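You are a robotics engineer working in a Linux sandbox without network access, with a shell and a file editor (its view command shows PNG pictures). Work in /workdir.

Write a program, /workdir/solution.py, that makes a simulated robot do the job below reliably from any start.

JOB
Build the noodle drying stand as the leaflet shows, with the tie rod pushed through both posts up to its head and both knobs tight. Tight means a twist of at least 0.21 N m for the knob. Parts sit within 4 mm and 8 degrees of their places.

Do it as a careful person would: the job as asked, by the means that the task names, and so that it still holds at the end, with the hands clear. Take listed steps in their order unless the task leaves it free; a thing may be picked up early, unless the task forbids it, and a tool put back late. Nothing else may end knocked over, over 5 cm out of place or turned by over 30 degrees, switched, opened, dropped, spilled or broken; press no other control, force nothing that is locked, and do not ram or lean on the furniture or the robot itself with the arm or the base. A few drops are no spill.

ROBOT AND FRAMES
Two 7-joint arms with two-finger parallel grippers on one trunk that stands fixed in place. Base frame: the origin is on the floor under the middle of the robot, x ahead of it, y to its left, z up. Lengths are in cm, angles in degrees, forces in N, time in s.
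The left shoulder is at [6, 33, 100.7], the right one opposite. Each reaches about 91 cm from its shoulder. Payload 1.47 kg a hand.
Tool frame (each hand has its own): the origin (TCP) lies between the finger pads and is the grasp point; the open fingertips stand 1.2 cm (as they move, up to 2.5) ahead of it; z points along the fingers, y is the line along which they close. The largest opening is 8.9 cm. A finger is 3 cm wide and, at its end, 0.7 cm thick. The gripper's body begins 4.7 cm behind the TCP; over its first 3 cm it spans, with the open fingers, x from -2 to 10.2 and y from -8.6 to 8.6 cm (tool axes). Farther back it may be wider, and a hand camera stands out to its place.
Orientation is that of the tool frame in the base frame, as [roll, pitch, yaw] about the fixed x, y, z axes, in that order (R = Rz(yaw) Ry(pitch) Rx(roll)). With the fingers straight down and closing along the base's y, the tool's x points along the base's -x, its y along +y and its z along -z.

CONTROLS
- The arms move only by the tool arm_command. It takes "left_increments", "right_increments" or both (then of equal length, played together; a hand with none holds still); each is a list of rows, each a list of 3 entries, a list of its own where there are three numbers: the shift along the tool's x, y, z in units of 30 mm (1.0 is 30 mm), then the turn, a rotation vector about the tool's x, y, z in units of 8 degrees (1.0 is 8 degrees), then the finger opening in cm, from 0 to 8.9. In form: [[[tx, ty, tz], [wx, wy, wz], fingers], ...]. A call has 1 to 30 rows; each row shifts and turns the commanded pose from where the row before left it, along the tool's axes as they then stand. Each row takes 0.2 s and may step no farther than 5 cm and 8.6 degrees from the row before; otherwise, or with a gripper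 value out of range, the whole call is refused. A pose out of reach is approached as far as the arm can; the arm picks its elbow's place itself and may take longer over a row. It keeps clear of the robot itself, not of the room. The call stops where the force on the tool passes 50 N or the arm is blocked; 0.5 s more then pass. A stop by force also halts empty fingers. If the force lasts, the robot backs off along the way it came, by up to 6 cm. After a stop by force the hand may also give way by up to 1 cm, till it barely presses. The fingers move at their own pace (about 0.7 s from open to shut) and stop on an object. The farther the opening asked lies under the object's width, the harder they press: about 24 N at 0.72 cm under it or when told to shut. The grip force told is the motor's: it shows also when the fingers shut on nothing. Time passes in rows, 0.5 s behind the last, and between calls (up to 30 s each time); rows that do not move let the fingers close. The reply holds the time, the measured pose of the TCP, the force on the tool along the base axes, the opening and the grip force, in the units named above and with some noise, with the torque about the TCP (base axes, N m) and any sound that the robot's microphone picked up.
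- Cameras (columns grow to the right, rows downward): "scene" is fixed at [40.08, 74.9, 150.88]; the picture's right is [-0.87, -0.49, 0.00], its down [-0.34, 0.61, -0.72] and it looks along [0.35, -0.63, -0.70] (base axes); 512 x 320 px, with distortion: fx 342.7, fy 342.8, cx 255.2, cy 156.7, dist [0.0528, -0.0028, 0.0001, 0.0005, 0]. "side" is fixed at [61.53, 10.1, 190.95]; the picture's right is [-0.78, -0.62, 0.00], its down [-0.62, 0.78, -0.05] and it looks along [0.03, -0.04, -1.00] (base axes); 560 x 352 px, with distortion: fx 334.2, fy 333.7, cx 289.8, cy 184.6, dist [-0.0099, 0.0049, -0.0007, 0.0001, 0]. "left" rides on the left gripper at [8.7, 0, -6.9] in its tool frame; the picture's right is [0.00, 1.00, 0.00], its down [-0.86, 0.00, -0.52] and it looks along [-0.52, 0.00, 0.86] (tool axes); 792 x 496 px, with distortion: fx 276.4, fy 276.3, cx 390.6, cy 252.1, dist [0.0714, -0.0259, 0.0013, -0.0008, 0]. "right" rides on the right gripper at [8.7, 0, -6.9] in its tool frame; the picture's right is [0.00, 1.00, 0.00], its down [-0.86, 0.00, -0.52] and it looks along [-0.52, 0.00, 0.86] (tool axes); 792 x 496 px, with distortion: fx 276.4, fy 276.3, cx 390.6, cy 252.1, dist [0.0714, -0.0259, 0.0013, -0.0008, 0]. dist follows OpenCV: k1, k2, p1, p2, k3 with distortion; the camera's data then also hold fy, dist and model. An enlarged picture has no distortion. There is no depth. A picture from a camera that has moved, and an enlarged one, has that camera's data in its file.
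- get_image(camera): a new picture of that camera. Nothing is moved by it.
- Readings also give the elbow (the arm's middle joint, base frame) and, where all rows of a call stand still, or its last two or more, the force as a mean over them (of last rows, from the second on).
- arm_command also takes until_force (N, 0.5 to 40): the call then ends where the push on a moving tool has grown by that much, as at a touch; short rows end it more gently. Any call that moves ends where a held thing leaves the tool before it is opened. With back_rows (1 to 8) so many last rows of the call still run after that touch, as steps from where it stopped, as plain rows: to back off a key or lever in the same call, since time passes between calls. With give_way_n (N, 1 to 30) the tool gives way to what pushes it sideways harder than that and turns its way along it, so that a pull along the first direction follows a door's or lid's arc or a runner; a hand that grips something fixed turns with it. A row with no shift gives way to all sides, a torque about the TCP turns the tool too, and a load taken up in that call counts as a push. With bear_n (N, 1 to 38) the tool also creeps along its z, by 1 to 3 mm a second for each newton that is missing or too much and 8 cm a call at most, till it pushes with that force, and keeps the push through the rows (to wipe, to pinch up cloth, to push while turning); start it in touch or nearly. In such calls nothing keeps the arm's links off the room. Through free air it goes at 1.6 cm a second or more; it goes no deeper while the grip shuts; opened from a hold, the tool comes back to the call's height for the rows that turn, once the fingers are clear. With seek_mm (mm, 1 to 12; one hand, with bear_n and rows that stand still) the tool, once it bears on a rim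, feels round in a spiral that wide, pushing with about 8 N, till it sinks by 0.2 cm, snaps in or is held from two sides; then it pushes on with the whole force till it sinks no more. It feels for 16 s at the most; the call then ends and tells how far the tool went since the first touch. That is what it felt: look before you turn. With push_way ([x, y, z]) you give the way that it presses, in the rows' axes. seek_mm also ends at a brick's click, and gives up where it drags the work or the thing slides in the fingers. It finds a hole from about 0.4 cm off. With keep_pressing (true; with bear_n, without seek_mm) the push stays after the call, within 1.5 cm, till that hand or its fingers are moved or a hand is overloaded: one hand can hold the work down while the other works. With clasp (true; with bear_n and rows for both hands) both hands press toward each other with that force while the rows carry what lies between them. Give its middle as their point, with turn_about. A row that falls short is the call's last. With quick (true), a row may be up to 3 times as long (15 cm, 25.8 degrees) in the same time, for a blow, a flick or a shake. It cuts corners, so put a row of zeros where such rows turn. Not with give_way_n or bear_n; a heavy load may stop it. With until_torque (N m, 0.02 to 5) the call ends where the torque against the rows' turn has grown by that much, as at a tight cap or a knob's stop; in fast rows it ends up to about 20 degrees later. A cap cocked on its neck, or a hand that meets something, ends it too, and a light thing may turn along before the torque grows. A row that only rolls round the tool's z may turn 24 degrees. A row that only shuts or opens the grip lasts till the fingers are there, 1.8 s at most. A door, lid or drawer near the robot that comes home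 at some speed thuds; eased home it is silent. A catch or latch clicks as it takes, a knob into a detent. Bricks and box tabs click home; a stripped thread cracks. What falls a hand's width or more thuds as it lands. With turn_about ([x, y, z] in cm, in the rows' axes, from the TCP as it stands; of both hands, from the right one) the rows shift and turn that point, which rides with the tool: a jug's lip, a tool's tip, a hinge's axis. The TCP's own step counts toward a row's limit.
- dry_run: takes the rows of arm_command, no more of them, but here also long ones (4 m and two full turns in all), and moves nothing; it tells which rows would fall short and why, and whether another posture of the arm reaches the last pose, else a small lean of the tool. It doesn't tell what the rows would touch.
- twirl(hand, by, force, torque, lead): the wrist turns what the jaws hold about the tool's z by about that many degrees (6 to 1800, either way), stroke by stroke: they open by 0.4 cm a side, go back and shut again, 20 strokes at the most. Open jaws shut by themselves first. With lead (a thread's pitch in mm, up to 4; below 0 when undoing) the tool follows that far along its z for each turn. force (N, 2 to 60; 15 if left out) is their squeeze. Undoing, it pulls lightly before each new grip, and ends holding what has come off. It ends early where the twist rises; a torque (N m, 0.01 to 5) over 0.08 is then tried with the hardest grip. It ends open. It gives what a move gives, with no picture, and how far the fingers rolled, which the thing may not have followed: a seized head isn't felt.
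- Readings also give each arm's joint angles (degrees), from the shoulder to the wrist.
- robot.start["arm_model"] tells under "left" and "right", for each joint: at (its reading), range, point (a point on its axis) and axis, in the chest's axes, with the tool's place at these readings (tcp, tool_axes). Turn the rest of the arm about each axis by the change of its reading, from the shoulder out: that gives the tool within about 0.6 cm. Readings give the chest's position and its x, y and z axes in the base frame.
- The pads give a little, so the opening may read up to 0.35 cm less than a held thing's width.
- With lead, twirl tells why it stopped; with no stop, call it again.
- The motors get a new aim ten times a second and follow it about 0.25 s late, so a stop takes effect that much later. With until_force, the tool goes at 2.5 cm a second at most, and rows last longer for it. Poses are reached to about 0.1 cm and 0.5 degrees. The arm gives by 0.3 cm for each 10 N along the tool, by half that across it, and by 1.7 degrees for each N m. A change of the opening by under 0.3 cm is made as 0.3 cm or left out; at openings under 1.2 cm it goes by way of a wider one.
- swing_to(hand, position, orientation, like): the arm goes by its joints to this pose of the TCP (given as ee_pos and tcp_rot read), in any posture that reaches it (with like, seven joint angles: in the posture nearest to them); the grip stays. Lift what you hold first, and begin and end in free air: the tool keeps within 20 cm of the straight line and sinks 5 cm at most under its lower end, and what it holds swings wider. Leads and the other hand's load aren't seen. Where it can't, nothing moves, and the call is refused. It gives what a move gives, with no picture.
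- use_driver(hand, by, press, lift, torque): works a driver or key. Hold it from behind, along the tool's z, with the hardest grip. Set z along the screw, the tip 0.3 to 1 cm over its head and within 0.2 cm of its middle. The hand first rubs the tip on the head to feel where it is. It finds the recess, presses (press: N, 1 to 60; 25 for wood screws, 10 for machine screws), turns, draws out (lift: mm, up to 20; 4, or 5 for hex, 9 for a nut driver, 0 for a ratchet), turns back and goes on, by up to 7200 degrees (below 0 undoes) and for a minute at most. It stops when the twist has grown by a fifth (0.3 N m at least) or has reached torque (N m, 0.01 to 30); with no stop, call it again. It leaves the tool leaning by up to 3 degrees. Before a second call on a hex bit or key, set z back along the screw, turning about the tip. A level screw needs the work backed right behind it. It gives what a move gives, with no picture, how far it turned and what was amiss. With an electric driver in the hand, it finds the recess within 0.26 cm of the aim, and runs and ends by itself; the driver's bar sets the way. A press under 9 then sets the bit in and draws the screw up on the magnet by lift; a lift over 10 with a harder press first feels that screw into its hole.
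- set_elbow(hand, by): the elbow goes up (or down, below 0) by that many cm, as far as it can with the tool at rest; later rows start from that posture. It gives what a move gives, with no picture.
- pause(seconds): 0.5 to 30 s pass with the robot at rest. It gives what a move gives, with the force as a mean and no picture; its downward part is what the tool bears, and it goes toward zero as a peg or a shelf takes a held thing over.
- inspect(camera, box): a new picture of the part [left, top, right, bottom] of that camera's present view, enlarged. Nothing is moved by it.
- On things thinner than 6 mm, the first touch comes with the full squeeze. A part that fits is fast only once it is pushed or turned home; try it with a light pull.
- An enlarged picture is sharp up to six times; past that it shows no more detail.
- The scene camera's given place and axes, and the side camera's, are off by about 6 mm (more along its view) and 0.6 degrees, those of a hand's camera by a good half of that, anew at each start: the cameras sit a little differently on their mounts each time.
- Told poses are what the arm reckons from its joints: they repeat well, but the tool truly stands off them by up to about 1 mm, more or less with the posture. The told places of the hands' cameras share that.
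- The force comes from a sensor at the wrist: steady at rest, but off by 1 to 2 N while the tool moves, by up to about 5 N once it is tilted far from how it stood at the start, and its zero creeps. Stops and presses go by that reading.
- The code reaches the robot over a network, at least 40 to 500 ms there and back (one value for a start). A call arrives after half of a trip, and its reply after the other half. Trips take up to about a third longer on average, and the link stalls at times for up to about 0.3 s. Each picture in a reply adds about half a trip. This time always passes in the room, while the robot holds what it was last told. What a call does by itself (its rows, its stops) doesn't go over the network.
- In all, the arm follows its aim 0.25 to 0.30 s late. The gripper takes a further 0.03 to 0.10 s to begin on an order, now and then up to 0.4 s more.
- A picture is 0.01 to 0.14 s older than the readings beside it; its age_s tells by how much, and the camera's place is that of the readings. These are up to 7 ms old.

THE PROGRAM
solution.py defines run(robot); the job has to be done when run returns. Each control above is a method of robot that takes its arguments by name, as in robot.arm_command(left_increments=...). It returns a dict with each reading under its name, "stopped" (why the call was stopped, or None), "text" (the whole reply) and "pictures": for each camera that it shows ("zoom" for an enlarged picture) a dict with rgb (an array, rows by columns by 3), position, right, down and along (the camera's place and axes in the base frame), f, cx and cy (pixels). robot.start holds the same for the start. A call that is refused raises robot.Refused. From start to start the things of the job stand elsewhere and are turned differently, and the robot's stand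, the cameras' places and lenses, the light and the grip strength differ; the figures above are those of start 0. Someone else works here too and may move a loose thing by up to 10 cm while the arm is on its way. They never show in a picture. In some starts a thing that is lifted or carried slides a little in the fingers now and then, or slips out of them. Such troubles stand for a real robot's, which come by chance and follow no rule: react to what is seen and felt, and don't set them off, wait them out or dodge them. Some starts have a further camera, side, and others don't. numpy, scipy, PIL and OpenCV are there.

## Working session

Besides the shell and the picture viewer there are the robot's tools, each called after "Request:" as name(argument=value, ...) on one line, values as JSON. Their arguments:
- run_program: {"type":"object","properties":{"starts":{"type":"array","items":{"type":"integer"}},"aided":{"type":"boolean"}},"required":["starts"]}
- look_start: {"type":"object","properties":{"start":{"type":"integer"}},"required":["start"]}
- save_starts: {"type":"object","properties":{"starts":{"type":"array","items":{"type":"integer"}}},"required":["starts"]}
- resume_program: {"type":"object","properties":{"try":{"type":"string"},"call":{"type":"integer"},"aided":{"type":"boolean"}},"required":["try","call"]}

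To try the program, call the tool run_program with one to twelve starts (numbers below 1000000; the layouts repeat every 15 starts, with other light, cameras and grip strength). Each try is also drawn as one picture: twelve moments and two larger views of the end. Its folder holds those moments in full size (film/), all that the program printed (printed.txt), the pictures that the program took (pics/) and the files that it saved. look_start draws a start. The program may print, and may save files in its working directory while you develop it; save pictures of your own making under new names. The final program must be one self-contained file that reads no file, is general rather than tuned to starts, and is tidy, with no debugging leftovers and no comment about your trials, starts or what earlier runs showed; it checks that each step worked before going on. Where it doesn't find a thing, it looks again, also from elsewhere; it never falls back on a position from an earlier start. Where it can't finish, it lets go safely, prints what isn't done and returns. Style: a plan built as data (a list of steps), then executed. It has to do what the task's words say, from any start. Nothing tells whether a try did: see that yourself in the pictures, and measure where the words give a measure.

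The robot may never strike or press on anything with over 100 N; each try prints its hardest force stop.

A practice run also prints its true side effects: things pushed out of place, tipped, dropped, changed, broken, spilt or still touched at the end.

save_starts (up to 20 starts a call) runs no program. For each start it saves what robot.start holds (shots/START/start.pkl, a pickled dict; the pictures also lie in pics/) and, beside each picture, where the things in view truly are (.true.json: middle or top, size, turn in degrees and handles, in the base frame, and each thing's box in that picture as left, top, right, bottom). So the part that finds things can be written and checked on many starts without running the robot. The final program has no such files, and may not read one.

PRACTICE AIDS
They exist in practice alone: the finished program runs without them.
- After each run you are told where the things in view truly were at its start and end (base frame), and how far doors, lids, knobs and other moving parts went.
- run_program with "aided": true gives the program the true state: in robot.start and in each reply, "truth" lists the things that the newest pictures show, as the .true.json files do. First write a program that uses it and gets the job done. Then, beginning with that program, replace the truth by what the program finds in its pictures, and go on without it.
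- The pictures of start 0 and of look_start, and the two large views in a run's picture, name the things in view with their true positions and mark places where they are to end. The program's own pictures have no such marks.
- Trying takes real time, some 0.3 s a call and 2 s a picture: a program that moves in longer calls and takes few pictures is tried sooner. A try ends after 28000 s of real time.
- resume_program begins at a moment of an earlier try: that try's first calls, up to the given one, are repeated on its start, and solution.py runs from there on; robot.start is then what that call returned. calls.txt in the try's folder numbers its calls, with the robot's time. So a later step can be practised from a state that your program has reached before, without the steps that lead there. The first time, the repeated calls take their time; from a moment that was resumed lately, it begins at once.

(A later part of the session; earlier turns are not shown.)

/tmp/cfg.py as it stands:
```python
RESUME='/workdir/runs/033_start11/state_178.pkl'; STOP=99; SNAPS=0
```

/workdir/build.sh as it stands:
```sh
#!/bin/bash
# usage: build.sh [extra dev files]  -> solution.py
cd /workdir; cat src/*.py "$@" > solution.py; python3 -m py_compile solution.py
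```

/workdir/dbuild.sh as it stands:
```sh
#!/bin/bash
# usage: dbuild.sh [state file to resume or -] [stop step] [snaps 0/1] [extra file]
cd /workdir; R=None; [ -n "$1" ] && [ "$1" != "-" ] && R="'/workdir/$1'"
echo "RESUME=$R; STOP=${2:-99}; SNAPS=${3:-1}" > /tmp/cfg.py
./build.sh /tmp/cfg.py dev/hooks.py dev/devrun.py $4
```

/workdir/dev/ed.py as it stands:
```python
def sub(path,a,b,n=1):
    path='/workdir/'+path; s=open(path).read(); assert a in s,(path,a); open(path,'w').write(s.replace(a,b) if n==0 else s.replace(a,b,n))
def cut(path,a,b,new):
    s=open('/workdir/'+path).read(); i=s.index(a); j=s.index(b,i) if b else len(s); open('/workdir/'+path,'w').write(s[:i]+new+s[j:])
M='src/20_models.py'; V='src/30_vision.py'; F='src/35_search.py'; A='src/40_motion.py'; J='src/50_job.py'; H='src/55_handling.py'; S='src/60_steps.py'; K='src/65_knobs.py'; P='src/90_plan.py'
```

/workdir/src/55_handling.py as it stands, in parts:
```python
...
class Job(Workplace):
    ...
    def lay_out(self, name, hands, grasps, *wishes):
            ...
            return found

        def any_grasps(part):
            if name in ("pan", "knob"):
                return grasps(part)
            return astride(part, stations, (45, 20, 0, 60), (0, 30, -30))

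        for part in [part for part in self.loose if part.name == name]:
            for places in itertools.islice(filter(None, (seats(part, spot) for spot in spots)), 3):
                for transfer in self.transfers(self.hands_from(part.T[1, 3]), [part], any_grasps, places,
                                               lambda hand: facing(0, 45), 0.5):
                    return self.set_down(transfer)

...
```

```bash
cd /workdir && python3 - <<'EOF'
import sys; sys.path.insert(0,'dev')
from ed import *
sub(H,"for spot in spots)), 3):","for spot in spots)), 20):")
EOF
time python3 dev/replay.py runs/035_start113/state_665.pkl 1 v
```

```text
 FAILED 11s
== drying rod at +3.6 cm
   pick left rod at [57.6 17.8 76.9] z[ 0.9  0.  -0.5] y[ 0.1 -1.   0. ] play 0.50
      carry rod [72.3 18.7 78.7]
      carry rod [74.  40.  77.8]
   drop left at [59.2 40.  76.8] z[ 0.9  0.  -0.5] x[ 0.5 -0.   0.9] UNEASY
   pick left rod at [73.1 40.  77. ] z[ 0.8  0.  -0.6] y[ 0. -1.  0.] play 0.35
      carry rod [74.  40.  78.6]
      carry rod [74.  40.  78.6] [74.  40.  78.6] [74.  40.  94.6] [74.  40.  94.6] [ 71.9   6.3 103.2] [ 71.9   6.3 103.2] [ 71.9   6.3 103.2] [ 71.9   6.3 103.2] [73.   1.7 99.5]
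      carry rod [73.   1.7 97.3]
      carry rod [73.   1.7 97.3]
   drop left at [72.3  2.7 97.7] z[ 0.2 -0.8 -0.6] x[-0.2 -0.6  0.7] 
real	0m11.048s
user	0m11.118s
sys	0m0.039s
```

```bash
cd /workdir && (timeout 550 python3 dev/t_stray.py "0,'knob',1,0,(60,10),'left knob on'" "1,'knob',2,0,(60,22),'left knob on'" "2,'knob',4,0,(58,-3),'right knob on'" "3,'knob',6,0,(66,-20),'right knob on'" "4,'knob',0,0,(60,-10),'left knob on'" > /tmp/s1.txt 2>&1 &) ; timeout 550 python3 dev/t_stray.py "5,'knob',1,0,(57,-25),'right knob on'" "6,'rod',0,10,(70,22),'drying rod at +3.6'" "7,'rod',0,90,(58,0),'drying rod at -9.6'" "8,'bar',2,0,(68,-30),'right bar'" "9,'post',1,30,(66,-26),'right post'" "10,'tie rod',0,20,(70,-35),'tie rod through the right'" > /tmp/s2.txt 2>&1; sleep 20; cat /tmp/s1.txt /tmp/s2.txt
```

```text
--- knob lie 1 yaw 0 at (60, 10) for left knob on: OK 9s
   uneasy left [55.4  3.3 84.9] [ 42.1  -0.5   4.7 120.8  95.  -20.5 -82.9]
   pick left knob at [58.5 10.6 76.9] z[ 0.8 -0.3 -0.5] y[-0.4 -0.9  0. ] play 0.50
   drop left at [67.2 50.6 77.1] z[-0.3  0.4 -0.9] x[ 0.7 -0.6 -0.5] 
   pick left knob at [64.7 53.3 77.1] z[ 0.4 -0.4 -0.9] y[0.7 0.7 0. ] play 0.55
--- knob lie 2 yaw 0 at (60, 22) for left knob on: OK 8s
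   pick left knob at [60.  23.8 77.1] z[ 0.  -0.5 -0.9] y[1. 0. 0.] play 0.50
   drop left at [67.1 54.5 77.1] z[-0.2  0.5 -0.9] x[ 0.7 -0.6 -0.5] 
   pick left knob at [64.7 57.3 77.1] z[ 0.4 -0.4 -0.9] y[0.7 0.7 0. ] play 0.55
--- knob lie 1 yaw 0 at (57, -25) for right knob on: OK 68s
   pick right knob at [ 55.4 -25.3  76.9] z[ 0.9  0.1 -0.5] y[ 0.2 -1.   0. ] play 0.50
   drop right at [ 67.1 -29.5  77.1] z[-0.3  0.4 -0.9] x[ 0.7 -0.6 -0.5] 
   pick right knob at [ 64.7 -26.7  77.1] z[ 0.4 -0.4 -0.9] y[ 0.7  0.7 -0. ] play 0.55
--- rod lie 0 yaw 10 at (70, 22) for drying rod at +3.6: OK 3s
   pick left rod at [64.  20.9 77. ] z[ 0.7  0.1 -0.7] y[ 0.2 -1.  -0. ] play 0.50
   drop left at [66. 50. 77.] z[ 0.  -0.7 -0.7] x[ 0.  -0.7  0.7] 
   pick left rod at [66.  44.9 76.9] z[ 0.  -0.8 -0.6] y[-1.  0. -0.] play 0.35
   drop left at [73.7  2.6 97.7] z[ 0.1 -0.8 -0.6] x[-0.2 -0.6  0.7] 
--- rod lie 0 yaw 90 at (58, 0) for drying rod at -9.6: FAILED 15s
   pick right rod at [58.  -9.4 76.7] z[ 0.   0.9 -0.5] y[ 1. -0. -0.] play 0.50
!! the right hand has no clear way to [58.4 30.6 79.9] move:115 < set_down:133 < lay_out:128 < plan:95 < lay_rod:168
--- bar lie 2 yaw 0 at (68, -30) for right bar: OK 4s
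   pick right bar at [ 67.3 -30.   77.1] z[ 0.7 -0.  -0.7] y[ 0. -1.  0.] play 0.50
   drop right at [ 66.  -41.1  86.1] z[-0.   0.7 -0.7] x[-0.  -0.7 -0.7] 
   pick right bar at [ 66.  -36.9  86.1] z[-0.  -0.7 -0.7] y[ 1. -0.  0.] play 0.55
   drop right at [ 68.5 -12.6  96.9] z[ 0.7  0.  -0.7] x[0.7 0.  0.7] 
--- post lie 1 yaw 30 at (66, -26) for right post: OK 1s
   pick right post at [ 63.7 -27.4  76.9] z[-0.  0. -1.] y[-0.5  0.9 -0. ] play 0.55
   drop right at [ 68.  -12.2  87.4] z[ 1.  -0.1 -0. ] x[0. 0. 1.] 
--- tie rod lie 0 yaw 20 at (70, -35) for tie rod through the right: FAILED 6s
!! no grasp of the tie rod is clear plan:96 < enter_tie_rod:138 < carry_out:45
```

```bash
cd /workdir && cat /tmp/s1.txt | tail -12; pkill -f t_stray; ./dbuild.sh - 99 0; df -h /workdir | tail -1; du -sh runs
```

```text
--- knob lie 1 yaw 0 at (60, 10) for left knob on: OK 9s
   uneasy left [55.4  3.3 84.9] [ 42.1  -0.5   4.7 120.8  95.  -20.5 -82.9]
   pick left knob at [58.5 10.6 76.9] z[ 0.8 -0.3 -0.5] y[-0.4 -0.9  0. ] play 0.50
   drop left at [67.2 50.6 77.1] z[-0.3  0.4 -0.9] x[ 0.7 -0.6 -0.5] 
   pick left knob at [64.7 53.3 77.1] z[ 0.4 -0.4 -0.9] y[0.7 0.7 0. ] play 0.55
--- knob lie 2 yaw 0 at (60, 22) for left knob on: OK 8s
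   pick left knob at [60.  23.8 77.1] z[ 0.  -0.5 -0.9] y[1. 0. 0.] play 0.50
   drop left at [67.1 54.5 77.1] z[-0.2  0.5 -0.9] x[ 0.7 -0.6 -0.5] 
   pick left knob at [64.7 57.3 77.1] z[ 0.4 -0.4 -0.9] y[0.7 0.7 0. ] play 0.55
--- knob lie 4 yaw 0 at (58, -3) for right knob on: FAILED 114s
!! no grasp of the knob is clear plan:96 < start_knob:95 < carry_out:45
/dev/vda        252G  9.8G   72G  12% /
8.3G	runs
```

Request:
run_program(starts=[125,126,128,115,116,117,118,119], aided=true)

```text
start 125: the program ran to its end; ended at 1694 s after 933 calls; force stops 0; side effects: none; picture: runs/038_start125/film.png
truly, at the start (base frame, cm): base board middle [70.6, 2.5, 75.7], turned -87.0 degrees; post middle [68.7, -17.3, 75.1], turned -90.0 degrees; notched bar middle [65.6, -32.1, 75.0], turned -91.0 degrees; post middle [73.2, -24.7, 75.1], turned -93.0 degrees; notched bar middle [76.2, -38.8, 75.0], turned -86.0 degrees; tie rod middle [72.2, -45.8, 75.8], turned -83.0 degrees; drying rod middle [71.4, 45.9, 75.8], turned -74.0 degrees; drying rod middle [72.5, 41.9, 75.8], turned -74.0 degrees; drying rod middle [73.6, 37.9, 75.8], turned -74.0 degrees; drying rod middle [74.8, 33.8, 75.8], turned -74.0 degrees; drying rod middle [75.9, 29.8, 75.8], turned -74.0 degrees; drying rod middle [77.1, 25.7, 75.8], turned -74.0 degrees; flour pan middle [88.8, -7.4, 75.1], turned -90.0 degrees; knob middle [56.9, 10.1, 75.1], turned -77.0 degrees; knob middle [56.1, 0.9, 75.1], turned -110.0 degrees
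truly, at the end (base frame, cm): base board middle [70.6, 2.5, 75.7], turned -87.0 degrees; post middle [70.1, 15.4, 86.1], turned -88.0 degrees; notched bar middle [70.1, 15.4, 94.9], turned -88.0 degrees; post middle [71.2, -10.5, 86.1], turned -88.0 degrees; notched bar middle [71.2, -10.5, 94.9], turned -88.0 degrees; tie rod middle [70.7, 1.9, 84.3], turned 2.0 degrees; drying rod middle [74.3, 2.5, 95.5], turned -177.0 degrees; drying rod middle [61.1, 1.9, 95.5], turned -178.0 degrees; drying rod middle [77.3, 2.9, 95.5], turned -177.0 degrees; drying rod middle [64.2, 2.2, 95.5], turned -178.0 degrees; drying rod middle [80.3, 2.7, 95.5], turned -177.0 degrees; drying rod middle [67.0, 2.3, 95.5], turned -178.0 degrees; flour pan middle [70.7, 2.5, 78.0], turned -88.0 degrees; knob middle [70.1, 15.5, 97.0], turned -27.0 degrees; knob middle [71.2, -10.5, 97.0], turned -75.0 degrees
last look, hands clear: something has moved since it was placed
   at call 652
drying rod at -3.6 cm: the fingers did not close on the rod
   at call 676
drying rod at -3.6 cm: the rod is not seen where it should be
   at call 701
drying rod at -3.6 cm: the rod does not go into its place
   at call 778
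drying rod at -3.6 cm: the rod does not go into its place
   at call 851
drying rod at -3.6 cm: the rod does not go into its place
   at call 924
Not done: drying rod at -3.6 cm, drying rod at -6.6 cm, drying rod at -9.6 cm, last look, hands clear
end at call 933 t 1694 cpu 161

start 126: the program ran to its end; ended at 1983 s after 1051 calls; force stops 0; side effects: none; picture: runs/038_start126/film.png
truly, at the start (base frame, cm): base board middle [70.6, 1.8, 75.7], turned -94.0 degrees; post middle [65.4, -21.5, 75.1], turned -88.0 degrees; notched bar middle [70.8, -31.5, 75.0], turned -90.0 degrees; post middle [71.7, -26.5, 75.1], turned -92.0 degrees; notched bar middle [68.8, -36.9, 75.0], turned -90.0 degrees; tie rod middle [73.6, -43.6, 75.8], turned -83.0 degrees; drying rod middle [76.9, 46.3, 75.8], turned -89.0 degrees; drying rod middle [77.0, 42.2, 75.8], turned -89.0 degrees; drying rod middle [77.1, 38.0, 75.8], turned -89.0 degrees; drying rod middle [77.1, 33.7, 75.8], turned -89.0 degrees; drying rod middle [77.2, 29.6, 75.8], turned -89.0 degrees; drying rod middle [77.3, 25.3, 75.8], turned -89.0 degrees; flour pan middle [86.6, -5.8, 75.1], turned -86.0 degrees; knob middle [57.5, 5.1, 75.1], turned -85.0 degrees; knob middle [56.6, -7.2, 75.1], turned -56.0 degrees
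truly, at the end (base frame, cm): base board middle [70.6, 1.8, 75.7], turned -94.0 degrees; post middle [71.6, 14.8, 86.1], turned -94.0 degrees; notched bar middle [71.6, 14.8, 94.9], turned -94.0 degrees; post middle [69.6, -11.1, 86.1], turned -94.0 degrees; notched bar middle [69.6, -11.1, 94.9], turned -94.0 degrees; tie rod middle [70.6, 1.2, 84.3], turned -4.0 degrees; drying rod middle [74.2, 1.4, 95.5], turned 176.0 degrees; drying rod middle [61.1, 2.5, 95.5], turned 176.0 degrees; drying rod middle [77.2, 1.5, 95.5], turned 175.0 degrees; drying rod middle [64.1, 2.2, 95.5], turned 176.0 degrees; drying rod middle [80.1, 1.0, 95.5], turned 176.0 degrees; drying rod middle [67.0, 2.0, 95.5], turned 175.0 degrees; flour pan middle [70.7, 1.8, 78.0], turned -94.0 degrees; knob middle [71.6, 14.8, 97.0], turned -24.0 degrees; knob middle [69.6, -11.1, 97.0], turned -16.0 degrees
tie rod through the left post: the tie rod is not seen where it should be
   at call 141
last look, hands clear: something has moved since it was placed
   at call 680
drying rod at +3.6 cm: the rod is off its place by [ 0.01 -0.44  0.  ] cm
   at call 738
drying rod at +3.6 cm: the rod does not go into its place
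   at call 809
drying rod at +3.6 cm: the rod does not go into its place
   at call 887
drying rod at +3.6 cm: the rod does not go into its place
   at call 962
drying rod at +3.6 cm: the rod does not go into its place
   at call 1043
Not done: drying rod at +3.6 cm, last look, hands clear
end at call 1051 t 1983 cpu 157

start 128: the program ran to its end; ended at 1480 s after 682 calls; force stops 0; side effects: none; picture: runs/038_start128/film.png
truly, at the start (base frame, cm): base board middle [69.1, 0.5, 75.7], turned -89.0 degrees; post middle [64.8, -20.1, 75.1], turned -95.0 degrees; notched bar middle [71.5, -31.7, 75.0], turned -91.0 degrees; post middle [67.6, -26.5, 75.1], turned -94.0 degrees; notched bar middle [75.8, -37.1, 75.0], turned -86.0 degrees; tie rod middle [81.8, -46.7, 75.8], turned -78.0 degrees; drying rod middle [69.6, 42.4, 75.8], turned -83.0 degrees; drying rod middle [70.1, 38.3, 75.8], turned -83.0 degrees; drying rod middle [70.7, 34.1, 75.8], turned -83.0 degrees; drying rod middle [71.2, 29.9, 75.8], turned -83.0 degrees; drying rod middle [71.7, 25.8, 75.8], turned -83.0 degrees; drying rod middle [72.3, 21.6, 75.8], turned -83.0 degrees; flour pan middle [86.2, 3.9, 75.1], turned -103.0 degrees; knob middle [57.0, 1.7, 75.1], turned -91.0 degrees; knob middle [56.3, -4.8, 75.1], turned -97.0 degrees
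truly, at the end (base frame, cm): base board middle [69.1, 0.5, 75.7], turned -89.0 degrees; post middle [69.0, 13.5, 86.1], turned -89.0 degrees; notched bar middle [69.0, 13.5, 94.9], turned -89.0 degrees; post middle [69.3, -12.5, 86.1], turned -89.0 degrees; notched bar middle [69.2, -12.6, 94.9], turned -89.0 degrees; tie rod middle [69.1, -0.2, 84.3], turned 1.0 degrees; drying rod middle [72.7, 0.5, 95.5], turned -180.0 degrees; drying rod middle [59.5, 0.6, 95.5], turned -179.0 degrees; drying rod middle [75.7, 0.8, 95.5], turned -179.0 degrees; drying rod middle [62.5, 0.6, 95.5], turned -179.0 degrees; drying rod middle [78.6, 0.6, 95.5], turned -179.0 degrees; drying rod middle [65.5, 0.5, 95.5], turned -180.0 degrees; flour pan middle [69.2, 0.5, 78.0], turned -89.0 degrees; knob middle [69.0, 13.5, 97.0], turned -30.0 degrees; knob middle [69.3, -12.6, 97.0], turned -61.0 degrees
right knob on its stud: the knob is not seen where it should be
   at call 365
The stand is built.
end at call 682 t 1480 cpu 94

start 115: the program ran to its end; ended at 1585 s after 788 calls; force stops 0; side effects: none; picture: runs/038_start115/film.png
truly, at the start (base frame, cm): base board middle [71.5, -1.8, 75.7], turned -91.0 degrees; post middle [68.3, -21.2, 75.1], turned -91.0 degrees; notched bar middle [72.7, -31.6, 75.0], turned -89.0 degrees; post middle [72.8, -26.7, 75.1], turned -90.0 degrees; notched bar middle [66.7, -38.4, 75.0], turned -81.0 degrees; tie rod middle [73.2, -46.4, 75.8], turned -84.0 degrees; drying rod middle [72.7, 44.4, 75.8], turned -84.0 degrees; drying rod middle [73.1, 40.3, 75.8], turned -84.0 degrees; drying rod middle [73.5, 36.1, 75.8], turned -84.0 degrees; drying rod middle [74.0, 31.9, 75.8], turned -84.0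 degrees; drying rod middle [74.4, 27.8, 75.8], turned -84.0 degrees; drying rod middle [74.8, 23.5, 75.8], turned -84.0 degrees; flour pan middle [86.3, 1.0, 75.1], turned -90.0 degrees; knob middle [58.8, 8.9, 75.1], turned -53.0 degrees; knob middle [59.0, 1.1, 75.1], turned -72.0 degrees
truly, at the end (base frame, cm): base board middle [71.5, -1.8, 75.7], turned -91.0 degrees; post middle [71.3, -14.7, 86.1], turned -90.0 degrees; notched bar middle [71.7, 11.2, 94.9], turned -91.0 degrees; post middle [71.7, 11.2, 86.1], turned -90.0 degrees; notched bar middle [71.3, -14.8, 94.9], turned -91.0 degrees; tie rod middle [71.5, -2.4, 84.3], turned -1.0 degrees; drying rod middle [75.1, -1.9, 95.5], turned 179.0 degrees; drying rod middle [61.9, -1.5, 95.5], turned 179.0 degrees; drying rod middle [78.1, -1.7, 95.5], turned 179.0 degrees; drying rod middle [64.8, -1.6, 95.5], turned 179.0 degrees; drying rod middle [81.0, -2.0, 95.5], turned 179.0 degrees; drying rod middle [67.9, -1.7, 95.5], turned 179.0 degrees; flour pan middle [71.4, -1.8, 78.0], turned -91.0 degrees; knob middle [71.7, 11.2, 97.0], turned -6.0 degrees; knob middle [71.3, -14.7, 97.0], turned -43.0 degrees
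left post: the fingers met something on their way to the post
   at call 60
left post: the fingers met something on their way to the post
   at call 100
drying rod at +9.6 cm: the rod is off its place by [-0.08 -0.31  0.03] cm
   at call 632
The stand is built.
end at call 788 t 1585 cpu 125

start 116: the program ran to its end; ended at 1353 s after 695 calls; force stops 0; side effects: none; picture: runs/038_start116/film.png
truly, at the start (base frame, cm): base board middle [69.5, 2.0, 75.7], turned -93.0 degrees; post middle [67.7, -17.5, 75.1], turned -89.0 degrees; notched bar middle [72.4, -32.4, 75.0], turned -93.0 degrees; post middle [74.1, -25.1, 75.1], turned -77.0 degrees; notched bar middle [71.4, -38.3, 75.0], turned -88.0 degrees; tie rod middle [75.8, -44.5, 75.8], turned -91.0 degrees; drying rod middle [74.6, 45.8, 75.8], turned -85.0 degrees; drying rod middle [75.0, 41.7, 75.8], turned -85.0 degrees; drying rod middle [75.3, 37.5, 75.8], turned -85.0 degrees; drying rod middle [75.7, 33.2, 75.8], turned -85.0 degrees; drying rod middle [76.1, 29.1, 75.8], turned -85.0 degrees; drying rod middle [76.4, 24.9, 75.8], turned -85.0 degrees; flour pan middle [86.2, 2.8, 75.1], turned -95.0 degrees; knob middle [57.6, 5.1, 75.1], turned -77.0 degrees; knob middle [56.1, -5.8, 75.1], turned -89.0 degrees; rod holder middle [75.5, 35.4, 74.9], turned -85.0 degrees
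truly, at the end (base frame, cm): base board middle [69.5, 2.0, 75.7], turned -93.0 degrees; post middle [70.1, 14.9, 86.1], turned -93.0 degrees; notched bar middle [70.1, 15.0, 94.9], turned -92.0 degrees; post middle [68.9, -11.0, 86.1], turned -92.0 degrees; notched bar middle [68.9, -11.0, 94.9], turned -93.0 degrees; tie rod middle [69.5, 1.4, 84.3], turned -3.0 degrees; drying rod middle [73.2, 1.7, 95.5], turned 177.0 degrees; drying rod middle [60.0, 2.4, 95.5], turned 177.0 degrees; drying rod middle [76.1, 2.0, 95.5], turned 177.0 degrees; drying rod middle [63.0, 2.2, 95.5], turned 177.0 degrees; drying rod middle [79.1, 1.6, 95.5], turned 177.0 degrees; drying rod middle [65.9, 2.2, 95.5], turned 177.0 degrees; flour pan middle [69.6, 2.0, 78.0], turned -93.0 degrees; knob middle [70.1, 14.9, 97.0], turned -20.0 degrees; knob middle [68.9, -11.0, 97.0], turned -33.0 degrees
flour pan: the pan is not seen where it should be
   at call 33
The stand is built.
end at call 695 t 1353 cpu 96

start 117: the program ran to its end; ended at 1322 s after 660 calls; force stops 0; side effects: none; picture: runs/038_start117/film.png
truly, at the start (base frame, cm): base board middle [69.5, 2.4, 75.7], turned -90.0 degrees; post middle [67.2, -20.0, 75.1], turned -90.0 degrees; notched bar middle [75.1, -31.5, 75.0], turned -86.0 degrees; post middle [68.9, -26.1, 75.1], turned -87.0 degrees; notched bar middle [69.6, -37.8, 75.0], turned -92.0 degrees; tie rod middle [80.7, -45.1, 75.8], turned -79.0 degrees; drying rod middle [74.7, 47.6, 75.8], turned -99.0 degrees; drying rod middle [74.1, 43.5, 75.8], turned -99.0 degrees; drying rod middle [73.4, 39.4, 75.8], turned -99.0 degrees; drying rod middle [72.7, 35.1, 75.8], turned -99.0 degrees; drying rod middle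 [72.0, 31.1, 75.8], turned -99.0 degrees; drying rod middle [71.3, 26.8, 75.8], turned -99.0 degrees; flour pan middle [85.6, -5.9, 75.1], turned -85.0 degrees; knob middle [56.4, 8.2, 75.1], turned -109.0 degrees; knob middle [57.4, -8.4, 75.1], turned -98.0 degrees; rod holder middle [73.0, 37.3, 74.9], turned -99.0 degrees
truly, at the end (base frame, cm): base board middle [69.5, 2.4, 75.7], turned -90.0 degrees; post middle [69.5, 15.4, 86.1], turned -90.0 degrees; notched bar middle [69.5, 15.4, 94.9], turned -90.0 degrees; post middle [69.6, -10.6, 86.1], turned -90.0 degrees; notched bar middle [69.6, -10.6, 94.9], turned -90.0 degrees; tie rod middle [69.5, 1.8, 84.3], turned 0.0 degrees; drying rod middle [73.2, 2.2, 95.5], turned -180.0 degrees; drying rod middle [59.9, 2.5, 95.5], turned -180.0 degrees; drying rod middle [76.2, 2.2, 95.5], turned -180.0 degrees; drying rod middle [62.9, 2.4, 95.5], turned -180.0 degrees; drying rod middle [79.1, 2.2, 95.5], turned -180.0 degrees; drying rod middle [65.9, 2.4, 95.5], turned -180.0 degrees; flour pan middle [69.7, 2.3, 78.0], turned -90.0 degrees; knob middle [69.5, 15.4, 97.0], turned -50.0 degrees; knob middle [69.6, -10.6, 97.0], turned -62.0 degrees
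flour pan: the pan is not seen where it should be
   at call 34
The stand is built.
end at call 660 t 1322 cpu 87

start 118: the program ran to its end; ended at 1266 s after 672 calls; force stops 0; side effects: none; picture: runs/038_start118/film.png
truly, at the start (base frame, cm): base board middle [69.2, 2.4, 75.7], turned -90.0 degrees; post middle [77.5, -19.3, 75.1], turned -81.0 degrees; notched bar middle [72.4, -31.7, 75.0], turned -95.0 degrees; post middle [73.5, -26.1, 75.1], turned -91.0 degrees; notched bar middle [71.3, -36.8, 75.0], turned -90.0 degrees; tie rod middle [69.9, -44.4, 75.8], turned -77.0 degrees; drying rod middle [74.1, 44.9, 75.8], turned -80.0 degrees; drying rod middle [74.9, 40.9, 75.8], turned -80.0 degrees; drying rod middle [75.6, 36.7, 75.8], turned -80.0 degrees; drying rod middle [76.4, 32.5, 75.8], turned -80.0 degrees; drying rod middle [77.1, 28.5, 75.8], turned -80.0 degrees; drying rod middle [77.9, 24.3, 75.8], turned -80.0 degrees; flour pan middle [83.7, 9.1, 75.1], turned -89.0 degrees; knob middle [56.4, 6.9, 75.1], turned -62.0 degrees; knob middle [57.1, -10.0, 75.1], turned -89.0 degrees
truly, at the end (base frame, cm): base board middle [69.2, 2.4, 75.7], turned -90.0 degrees; post middle [69.2, 15.4, 86.1], turned -89.0 degrees; notched bar middle [69.2, 15.4, 94.9], turned -90.0 degrees; post middle [69.3, -10.6, 86.1], turned -89.0 degrees; notched bar middle [69.3, -10.6, 94.9], turned -89.0 degrees; tie rod middle [69.3, 1.8, 84.3], turned 0.0 degrees; drying rod middle [72.8, 2.4, 95.5], turned -180.0 degrees; drying rod middle [59.7, 2.3, 95.5], turned -180.0 degrees; drying rod middle [75.8, 2.6, 95.5], turned -180.0 degrees; drying rod middle [62.6, 2.3, 95.5], turned -180.0 degrees; drying rod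 middle [78.8, 2.4, 95.5], turned -180.0 degrees; drying rod middle [65.6, 2.3, 95.5], turned -180.0 degrees; flour pan middle [69.2, 2.3, 78.0], turned -90.0 degrees; knob middle [69.2, 15.4, 97.0], turned -10.0 degrees; knob middle [69.3, -10.6, 97.0], turned -48.0 degrees
drying rod at +6.6 cm: the rod is off its place by [-0.03  0.53  0.03] cm
   at call 591
The stand is built.
end at call 672 t 1266 cpu 88

start 119: the program ran to its end; ended at 1525 s after 763 calls; force stops 0; side effects: none; picture: runs/038_start119/film.png
truly, at the start (base frame, cm): base board middle [70.6, 2.3, 75.7], turned -93.0 degrees; post middle [71.8, -20.8, 75.1], turned -91.0 degrees; notched bar middle [72.2, -31.4, 75.0], turned -87.0 degrees; post middle [72.2, -26.1, 75.1], turned -88.0 degrees; notched bar middle [71.0, -37.6, 75.0], turned -88.0 degrees; tie rod middle [80.3, -47.3, 75.8], turned -81.0 degrees; drying rod middle [74.8, 46.8, 75.8], turned -81.0 degrees; drying rod middle [75.5, 42.8, 75.8], turned -81.0 degrees; drying rod middle [76.1, 38.6, 75.8], turned -81.0 degrees; drying rod middle [76.7, 34.4, 75.8], turned -81.0 degrees; drying rod middle [77.4, 30.3, 75.8], turned -81.0 degrees; drying rod middle [78.0, 26.1, 75.8], turned -81.0 degrees; flour pan middle [86.7, 2.6, 75.1], turned -84.0 degrees; knob middle [58.8, 3.0, 75.1], turned -100.0 degrees; knob middle [56.3, -8.8, 75.1], turned -124.0 degrees
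truly, at the end (base frame, cm): base board middle [70.7, 2.2, 75.7], turned -93.0 degrees; post middle [71.4, 15.2, 86.1], turned -93.0 degrees; notched bar middle [71.4, 15.2, 94.9], turned -93.0 degrees; post middle [70.0, -10.7, 86.1], turned -93.0 degrees; notched bar middle [70.0, -10.8, 94.9], turned -93.0 degrees; tie rod middle [70.7, 1.7, 84.3], turned -3.0 degrees; drying rod middle [74.3, 1.8, 95.5], turned 177.0 degrees; drying rod middle [61.2, 2.8, 95.5], turned 177.0 degrees; drying rod middle [77.3, 2.1, 95.5], turned 177.0 degrees; drying rod middle [64.0, 2.7, 95.5], turned 177.0 degrees; drying rod middle [80.2, 1.6, 95.5], turned 177.0 degrees; drying rod middle [67.0, 2.3, 95.5], turned 177.0 degrees; flour pan middle [70.7, 2.3, 78.0], turned -93.0 degrees; knob middle [71.4, 15.2, 97.0], turned -35.0 degrees; knob middle [70.0, -10.7, 97.0], turned -94.0 degrees
tie rod up to its head: the tie rod is not seen where it should be
   at call 183
tie rod up to its head: the tie rod is not seen where it should be
   at call 207
drying rod at +6.6 cm: the rod is off its place by [ 0.05 -0.38 -0.01] cm
   at call 660
The stand is built.
end at call 763 t 1525 cpu 117
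```

```bash
cd /workdir; cat dev/final.py; python3 dev/final.py runs/038_start*; for s in 125 126; do echo == $s; grep -n "rod lies\|=====\|!!!!!\|lowered" runs/038_start$s/log.txt | awk '/drying rod at -3.6/{f=1} f' | cut -c1-200 | head -70; done
```

```text
"""True errors of the finished stand, from the newest truths of an aided run."""
import sys,glob,pickle,numpy as np
np.set_printoptions(precision=2,suppress=True,linewidth=200)
for r in sys.argv[1:]:
    fs=sorted(glob.glob(r+'/dbg_*.pkl'),key=lambda f:int(f.split('dbg_')[1].split('_')[0]))
    tr=pickle.load(open(fs[-1],'rb'))['truth']
    b=[t for t in tr if t['name']=='base board'][0]; 
    st=pickle.load(open(sorted(glob.glob(r+'/state_*.pkl'),key=lambda f:int(f.split('state_')[1][:-4]))[-1],'rb')); B=st['parts'][0][1]
    R=B[:3,:3]; c=np.array([*b['centre'][:2],76.84]); out={}
    places={'post':[(0,e*12.98,9.27) for e in(1,-1)],'notched bar':[(0,e*12.98,18.04) for e in(1,-1)],'knob':[(0,e*12.98,20.13) for e in(1,-1)],'tie rod':[(0,-0.5,7.5)],'flour pan':[(0,0,1.1)],'drying rod':[(x,0,18.63) for x in(-9.6,-6.6,-3.6,3.6,6.6,9.6)]}
    for t in tr:
        if t['name'] in places:
            d=(np.array(t['centre'])-c)@R-np.array(places[t['name']]); d=d[np.linalg.norm(d,axis=1).argmin()]
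            out.setdefault(t['name'],[]).append(d)
    print(r[-12:],' '.join(f"{k.split()[-1] if k!='tie rod' else 'tie'}×{len(v)} {max(v,key=np.linalg.norm)}" for k,v in out.items()).replace('  ',' '))
038_start115 post×2 [ 0.03 0.08 -0.01] bar×2 [ 0.03 -0.02 0.02] tie×1 [ 0.01 -0.1 -0.04] rod×6 [-0.  0.22 0.03] pan×1 [-0.1 -0.  0.06] knob×2 [0.03 0.08 0.03]
038_start116 post×2 [-0.05 -0.07 -0.01] bar×2 [ 0.06 -0.03 0.02] tie×1 [ 0.03 -0.1 -0.04] rod×6 [-0.01 0.33 0.03] pan×1 [0.1 0.01 0.06] knob×2 [-0.05 -0.07 0.03]
038_start117 post×2 [ 0.11 -0.02 -0.01] bar×2 [ 0.11 -0.02 0.02] tie×1 [ 0.  -0.1 -0.04] rod×6 [ 0.1 -0.2  0.03] pan×1 [ 0.2 -0.1  0.06] knob×2 [ 0.11 -0.02 0.03]
038_start118 post×2 [ 0.11 0.02 -0.01] bar×2 [0.11 0.02 0.02] tie×1 [ 0.1 -0.1 -0.04] rod×6 [0.  0.14 0.03] pan×1 [-0.  -0.1  0.06] knob×2 [0.11 0.02 0.03]
038_start119 post×2 [ 0.02 0.06 -0.01] bar×2 [ 0.03 -0.04 0.02] tie×1 [ 0.03 0.  -0.04] rod×6 [-0.  0.27 0.03] pan×1 [-0.01 0.1  0.06] knob×2 [0.02 0.06 0.03]
038_start125 post×2 [ 0.04 -0.07 -0.01] bar×2 [ 0.15 -0.04 0.02] tie×1 [ 0.07 -0.1 -0.04] rod×6 [ 0.19 -0.26 1.83] pan×1 [ 0.1 -0.  0.06] knob×2 [ 0.15 -0.04 0.03]
038_start126 post×2 [-0.  0.06 -0.01] bar×2 [-0.  0.06 0.02] tie×1 [ 0.04 0.  -0.04] rod×6 [ 0.14 -0.41 1.33] pan×1 [0.1 0.01 0.06] knob×2 [-0.  0.06 0.03]
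038_start128 post×2 [ 0.06 0.02 -0.01] bar×2 [-0.06 -0.12 0.02] tie×1 [-0.01 -0.2 -0.04] rod×6 [0.  0.22 0.03] pan×1 [ 0.1 -0.  0.06] knob×2 [ 0.04 -0.12 0.03]
== 125
600:===== drying rod at -3.6 cm from call 499 t 1016
626:* lowered to 0.02 [-0.02 -0.08 -0.02 -0.09  0.01 -0.02]
631:* rod lies [-0.03  0.06  0.05 -0.11  0.02 -0.02]
632:===== drying rod at +9.6 cm from call 522 t 1051
657:* lowered to -0.00 [ 0.   -0.    0.05 -0.1  -0.09 -0.16]
662:* rod lies [ 0.01 -0.13 -0.07  0.16  0.16  0.08]
663:===== drying rod at -6.6 cm from call 544 t 1085
688:* lowered to 0.19 [-0.19 -0.01 -0.04  0.24  0.11 -0.16]
693:* rod lies [ 0.02  0.12  0.13  0.05  0.16 -0.21]
694:===== drying rod at +6.6 cm from call 566 t 1116
731:* lowered to -0.23 [ 0.24 -0.03 -0.03  0.11 -0.2   0.3 ]
736:* rod lies [-0.08  0.27  0.07 -0.2  -0.3  -0.1 ]
737:===== drying rod at -9.6 cm from call 594 t 1155
762:* lowered to 0.03 [-0.03  0.03  0.   -0.03  0.02  0.12]
767:* rod lies [ 0.13 -0.16 -0.17 -0.25 -0.12  0.02]
768:===== drying rod at +3.6 cm from call 616 t 1189
793:* lowered to 0.20 [-0.18  0.08 -0.03  0.11 -0.32  0.19]
798:* rod lies [ 0.01 -0.13  0.06  0.21 -0.19 -0.01]
799:===== last look, hands clear from call 638 t 1222
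812:* rod lies [-0.    0.06  0.64  0.04  0.02  0.01]
814:* rod lies [-0.08 -0.12  0.06  0.14  0.16  0.16]
816:* rod lies [ 0.14  0.12  0.73  0.25  0.16 -0.19]
818:* rod lies [-0.1   0.12  0.13  0.5  -0.3   0.27]
820:* rod lies [ 0.35 -0.16  0.86  0.1  -0.12 -0.01]
822:* rod lies [-0.06 -0.13  0.19 -0.69 -0.19 -0.2 ]
832:!!!!! trouble at call 652 something has moved since it was placed | inspect_stand:1887 < carry_out:1932
843:* rod lies [ 0.   -0.15 -0.1   0.02  0.16  0.08]
845:* rod lies [-0.02  0.13 -0.07  0.08 -0.3   0.07]
847:* rod lies [-0.01 -0.17  0.01 -0.02 -0.19 -0.05]
855:===== drying rod at -3.6 cm from call 666 t 1270
866:!!!!! trouble at call 676 the fingers did not close on the rod | close_on:1302 < pick:1290 < lay_rod:1863 < carry_out:1932
882:* rod lies [ 0.11 -0.18 -0.1   0.07  0.16  0.21]
884:* rod lies [ 0.14  0.09 -0.08  0.17 -0.3   0.06]
886:* rod lies [ 0.08 -0.17  0.05 -0.1  -0.19 -0.03]
892:===== drying rod at -3.6 cm from call 695 t 1326
899:!!!!! trouble at call 701 the rod is not seen where it should be | measure:1129 < pick:1286 < lay_rod:1863 < carry_out:1932
914:* rod lies [ 0.09 -0.25 -0.06  0.49  0.16  0.45]
916:* rod lies [ 0.12  0.05 -0.02  0.4  -0.3   0.17]
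918:* rod lies [ 0.09 -0.25  0.02  0.28 -0.19  0.12]
925:===== drying rod at -3.6 cm from call 719 t 1370
964:* lowered to 1.04 [-1.04  0.1  -0.02 -0.01  0.14  0.02]
978:* lowered to 1.08 [-1.08  0.06 -0.03  0.15 -0.23  0.04]
992:* lowered to 1.01 [-1.01  0.13 -0.04 -0.16  0.05 -0.18]
1006:* lowered to 1.21 [-1.21 -0.02  0.03  0.19 -0.35 -0.23]
1020:* lowered to 1.05 [-1.05  0.1  -0.12 -0.12  0.09  0.1 ]
1054:* lowered to 1.19 [-1.19  0.04  0.16 -0.11 -0.22 -0.14]
1056:!!!!! trouble at call 778 the rod does not go into its place | lower:1374 < lay_rod:1874 < carry_out:1932
1076:* rod lies [ 0.09 -0.26 -0.11  0.06  0.16  0.29]
1078:* rod lies [ 0.11  0.01 -0.08  0.19 -0.3   0.17]
1080:* rod lies [ 0.08 -0.21 -0.01 -0.11 -0.19  0.07]
1086:===== drying rod at -3.6 cm from call 801 t 1490
1114:* lowered to 1.09 [-1.09 -0.02 -0.08 -0.15  0.07 -0.01]
1128:* lowered to 1.11 [-1.11  0.02  0.02  0.15 -0.41 -0.04]
1142:* lowered to 1.23 [-1.23  0.19  0.04 -0.23 -0.31  0.3 ]
1156:* lowered to 1.25 [-1.24 -0.11 -0.04  0.21  0.02  0.06]
1170:* lowered to 1.23 [-1.23  0.05 -0.12  0.24 -0.39 -0.07]
1184:* lowered to 1.25 [-1.25 -0.02  0.13 -0.25 -0.1  -0.21]
1186:!!!!! trouble at call 851 the rod does not go into its place | lower:1374 < lay_rod:1874 < carry_out:1932
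1206:* rod lies [ 0.06 -0.17 -0.06 -0.08  0.16  0.2 ]
1208:* rod lies [ 0.1   0.05 -0.05  0.11 -0.3   0.09]
1210:* rod lies [ 0.05 -0.21  0.08 -0.1  -0.19  0.05]
1215:===== drying rod at -3.6 cm from call 874 t 1602
1247:* lowered to 1.21 [-1.21  0.07 -0.03  0.16 -0.23 -0.08]
1261:* lowered to 1.21 [-1.21  0.05 -0.04  0.04 -0.32  0.31]
1275:* lowered to 1.18 [-1.18  0.15  0.02  0.15  0.05  0.17]
1289:* lowered to 1.16 [-1.16 -0.15  0.04 -0.13 -0.02 -0.02]
1303:* lowered to 1.21 [-1.2   0.04 -0.13  0.29 -0.28 -0.03]
1317:* lowered to 1.23 [-1.23 -0.01  0.15  0.21 -0.14 -0.16]
1319:!!!!! trouble at call 924 the rod does not go into its place | lower:1374 < lay_rod:1874 < carry_out:1932
== 126
632:===== drying rod at -3.6 cm from call 523 t 1136
658:* lowered to 0.12 [-0.12  0.    0.01 -0.01 -0.07 -0.08]
663:* rod lies [-0.09 -0.09  0.04 -0.05  0.08 -0.12]
664:===== drying rod at +9.6 cm from call 546 t 1172
689:* lowered to -0.04 [ 0.04 -0.01  0.06  0.11  0.07  0.1 ]
694:* rod lies [-0.03 -0.1  -0.02 -0.14 -0.1  -0.28]
695:===== drying rod at -6.6 cm from call 568 t 1210
720:* lowered to 0.22 [-0.21  0.05 -0.03  0.07  0.    0.22]
725:* rod lies [ 0.08  0.03  0.08 -0.29 -0.22 -0.3 ]
726:===== drying rod at +6.6 cm from call 590 t 1246
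763:* lowered to -0.05 [ 0.06 -0.    0.04  0.13 -0.06  0.05]
768:* rod lies [ 0.01  0.24  0.04 -0.11 -0.05 -0.36]
769:===== drying rod at -9.6 cm from call 618 t 1288
794:* lowered to 0.08 [-0.08  0.06  0.07  0.06 -0.13  0.17]
799:* rod lies [ 0.01 -0.07  0.11  0.05 -0.17 -0.16]
800:===== drying rod at +3.6 cm from call 640 t 1323
825:* lowered to 0.12 [-0.13 -0.02  0.05  0.11 -0.25 -0.03]
830:* rod lies [ 0.05 -0.25  0.03 -0.11  0.03 -0.41]
831:===== last look, hands clear from call 662 t 1357
846:* rod lies [-0.09 -0.09 -0.05 -0.02  0.08 -0.08]
848:* rod lies [-0.01 -0.14 -0.09  0.19 -0.1   0.16]
850:* rod lies [ 0.05 -0.13 -0.06 -0.02 -0.22 -0.11]
852:* rod lies [ 0.03  0.12 -0.05  0.23 -0.05  0.12]
854:* rod lies [ 0.04  0.01 -0.04 -0.05 -0.17 -0.17]
856:* rod lies [ 0.01 -0.33 -0.01  0.18  0.03 -0.01]
864:!!!!! trouble at call 680 something has moved since it was placed | inspect_stand:1887 < carry_out:1932
875:* rod lies [-0.09 -0.04 -0.06 -0.17  0.08 -0.11]
877:* rod lies [-0.02 -0.14 -0.11  0.2  -0.1   0.11]
879:* rod lies [ 0.04 -0.13 -0.1  -0.11 -0.22 -0.15]
881:* rod lies [ 0.04  0.12 -0.09  0.31 -0.05  0.03]
883:* rod lies [ 0.03 -0.03 -0.06 -0.15 -0.17 -0.16]
887:===== drying rod at +3.6 cm from call 694 t 1425
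919:* lowered to 0.30 [-0.3   0.06  0.03 -0.04  0.09 -0.15]
929:* lowered to 0.34 [-0.33  0.11  0.01  0.24 -0.05  0.19]
939:* lowered to 0.37 [-0.36  0.19 -0.02 -0.28 -0.23 -0.07]
949:* lowered to 0.28 [-0.28 -0.   -0.    0.16 -0.03 -0.02]
954:* rod lies [ 0.01 -0.44  0.   -0.03  0.01 -0.46]
955:!!!!! trouble at call 738 the rod is off its place by [ 0.01 -0.44  0.  ] cm | confirm:1400 < lay_rod:1876 < carry_out:1932
970:* rod lies [-0.09 -0.12 -0.09 -0.23  0.08 -0.14]
972:* rod lies [-0.01 -0.18 -0.1  -0.09 -0.1  -0.09]
974:* rod lies [ 0.03 -0.17 -0.09 -0.24 -0.22 -0.17]
976:* rod lies [ 0.04  0.16 -0.07 -0.18 -0.05 -0.19]
978:* rod lies [ 0.01 -0.07 -0.08 -0.28 -0.17 -0.17]
980:* rod lies [-0.06 -0.43 -0.05  0.01  0.01 -0.18]
984:===== drying rod at +3.6 cm from call 756 t 1518
1010:* lowered to 0.38 [-0.38  0.02 -0.01  0.13  0.18  0.07]
1020:* lowered to 0.43 [-0.43  0.01 -0.02 -0.13  0.   -0.1 ]
1030:* lowered to 0.32 [-0.32  0.21  0.01 -0.04 -0.09 -0.08]
1040:* lowered to 0.48 [-0.48 -0.03  0.03  0.2  -0.    0.2 ]
1056:* lowered to 0.39 [-0.39  0.07 -0.1  -0.03 -0.1  -0.02]
1066:* lowered to 0.37 [-0.36  0.05  0.08 -0.13  0.07 -0.16]
1068:!!!!! trouble at call 809 the rod does not go into its place | lower:1374 < lay_rod:1874 < carry_out:1932
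1087:* rod lies [-0.02 -0.08 -0.04 -0.06  0.08 -0.13]
1089:* rod lies [ 0.03 -0.15 -0.08  0.11 -0.1   0.04]
1091:* rod lies [ 0.04 -0.13 -0.06 -0.03 -0.22 -0.14]
1093:* rod lies [ 0.07  0.08 -0.05  0.11 -0.05 -0.04]
1095:* rod lies [ 0.03  0.01 -0.03 -0.06 -0.17 -0.16]
1099:===== drying rod at +3.6 cm from call 831 t 1640
1131:* lowered to 0.41 [-0.41  0.05  0.01 -0.11 -0.14  0.08]
1141:* lowered to 0.38 [-0.38  0.05 -0.04 -0.11 -0.22 -0.  ]
1151:* lowered to 0.44 [-0.44  0.17 -0.    0.21 -0.2   0.1 ]
1167:* lowered to 0.45 [-0.45 -0.1   0.06  0.08  0.02  0.26]
1177:* lowered to 0.39 [-0.39  0.03 -0.1   0.08 -0.05 -0.19]
1187:* lowered to 0.40 [-0.4   0.12  0.12  0.04  0.04  0.1 ]
1189:!!!!! trouble at call 887 the rod does not go into its place | lower:1374 < lay_rod:1874 < carry_out:1932
1208:* rod lies [-0.02 -0.04 -0.01 -0.15  0.08 -0.16]
1210:* rod lies [-0.04 -0.13 -0.04  0.2  -0.1   0.08]
1212:* rod lies [ 0.05 -0.09 -0.05 -0.08 -0.22 -0.17]
1214:* rod lies [ 0.02  0.13 -0.01  0.25 -0.05  0.02]
1216:* rod lies [ 0.05  0.05 -0.01 -0.16 -0.17 -0.17]
```

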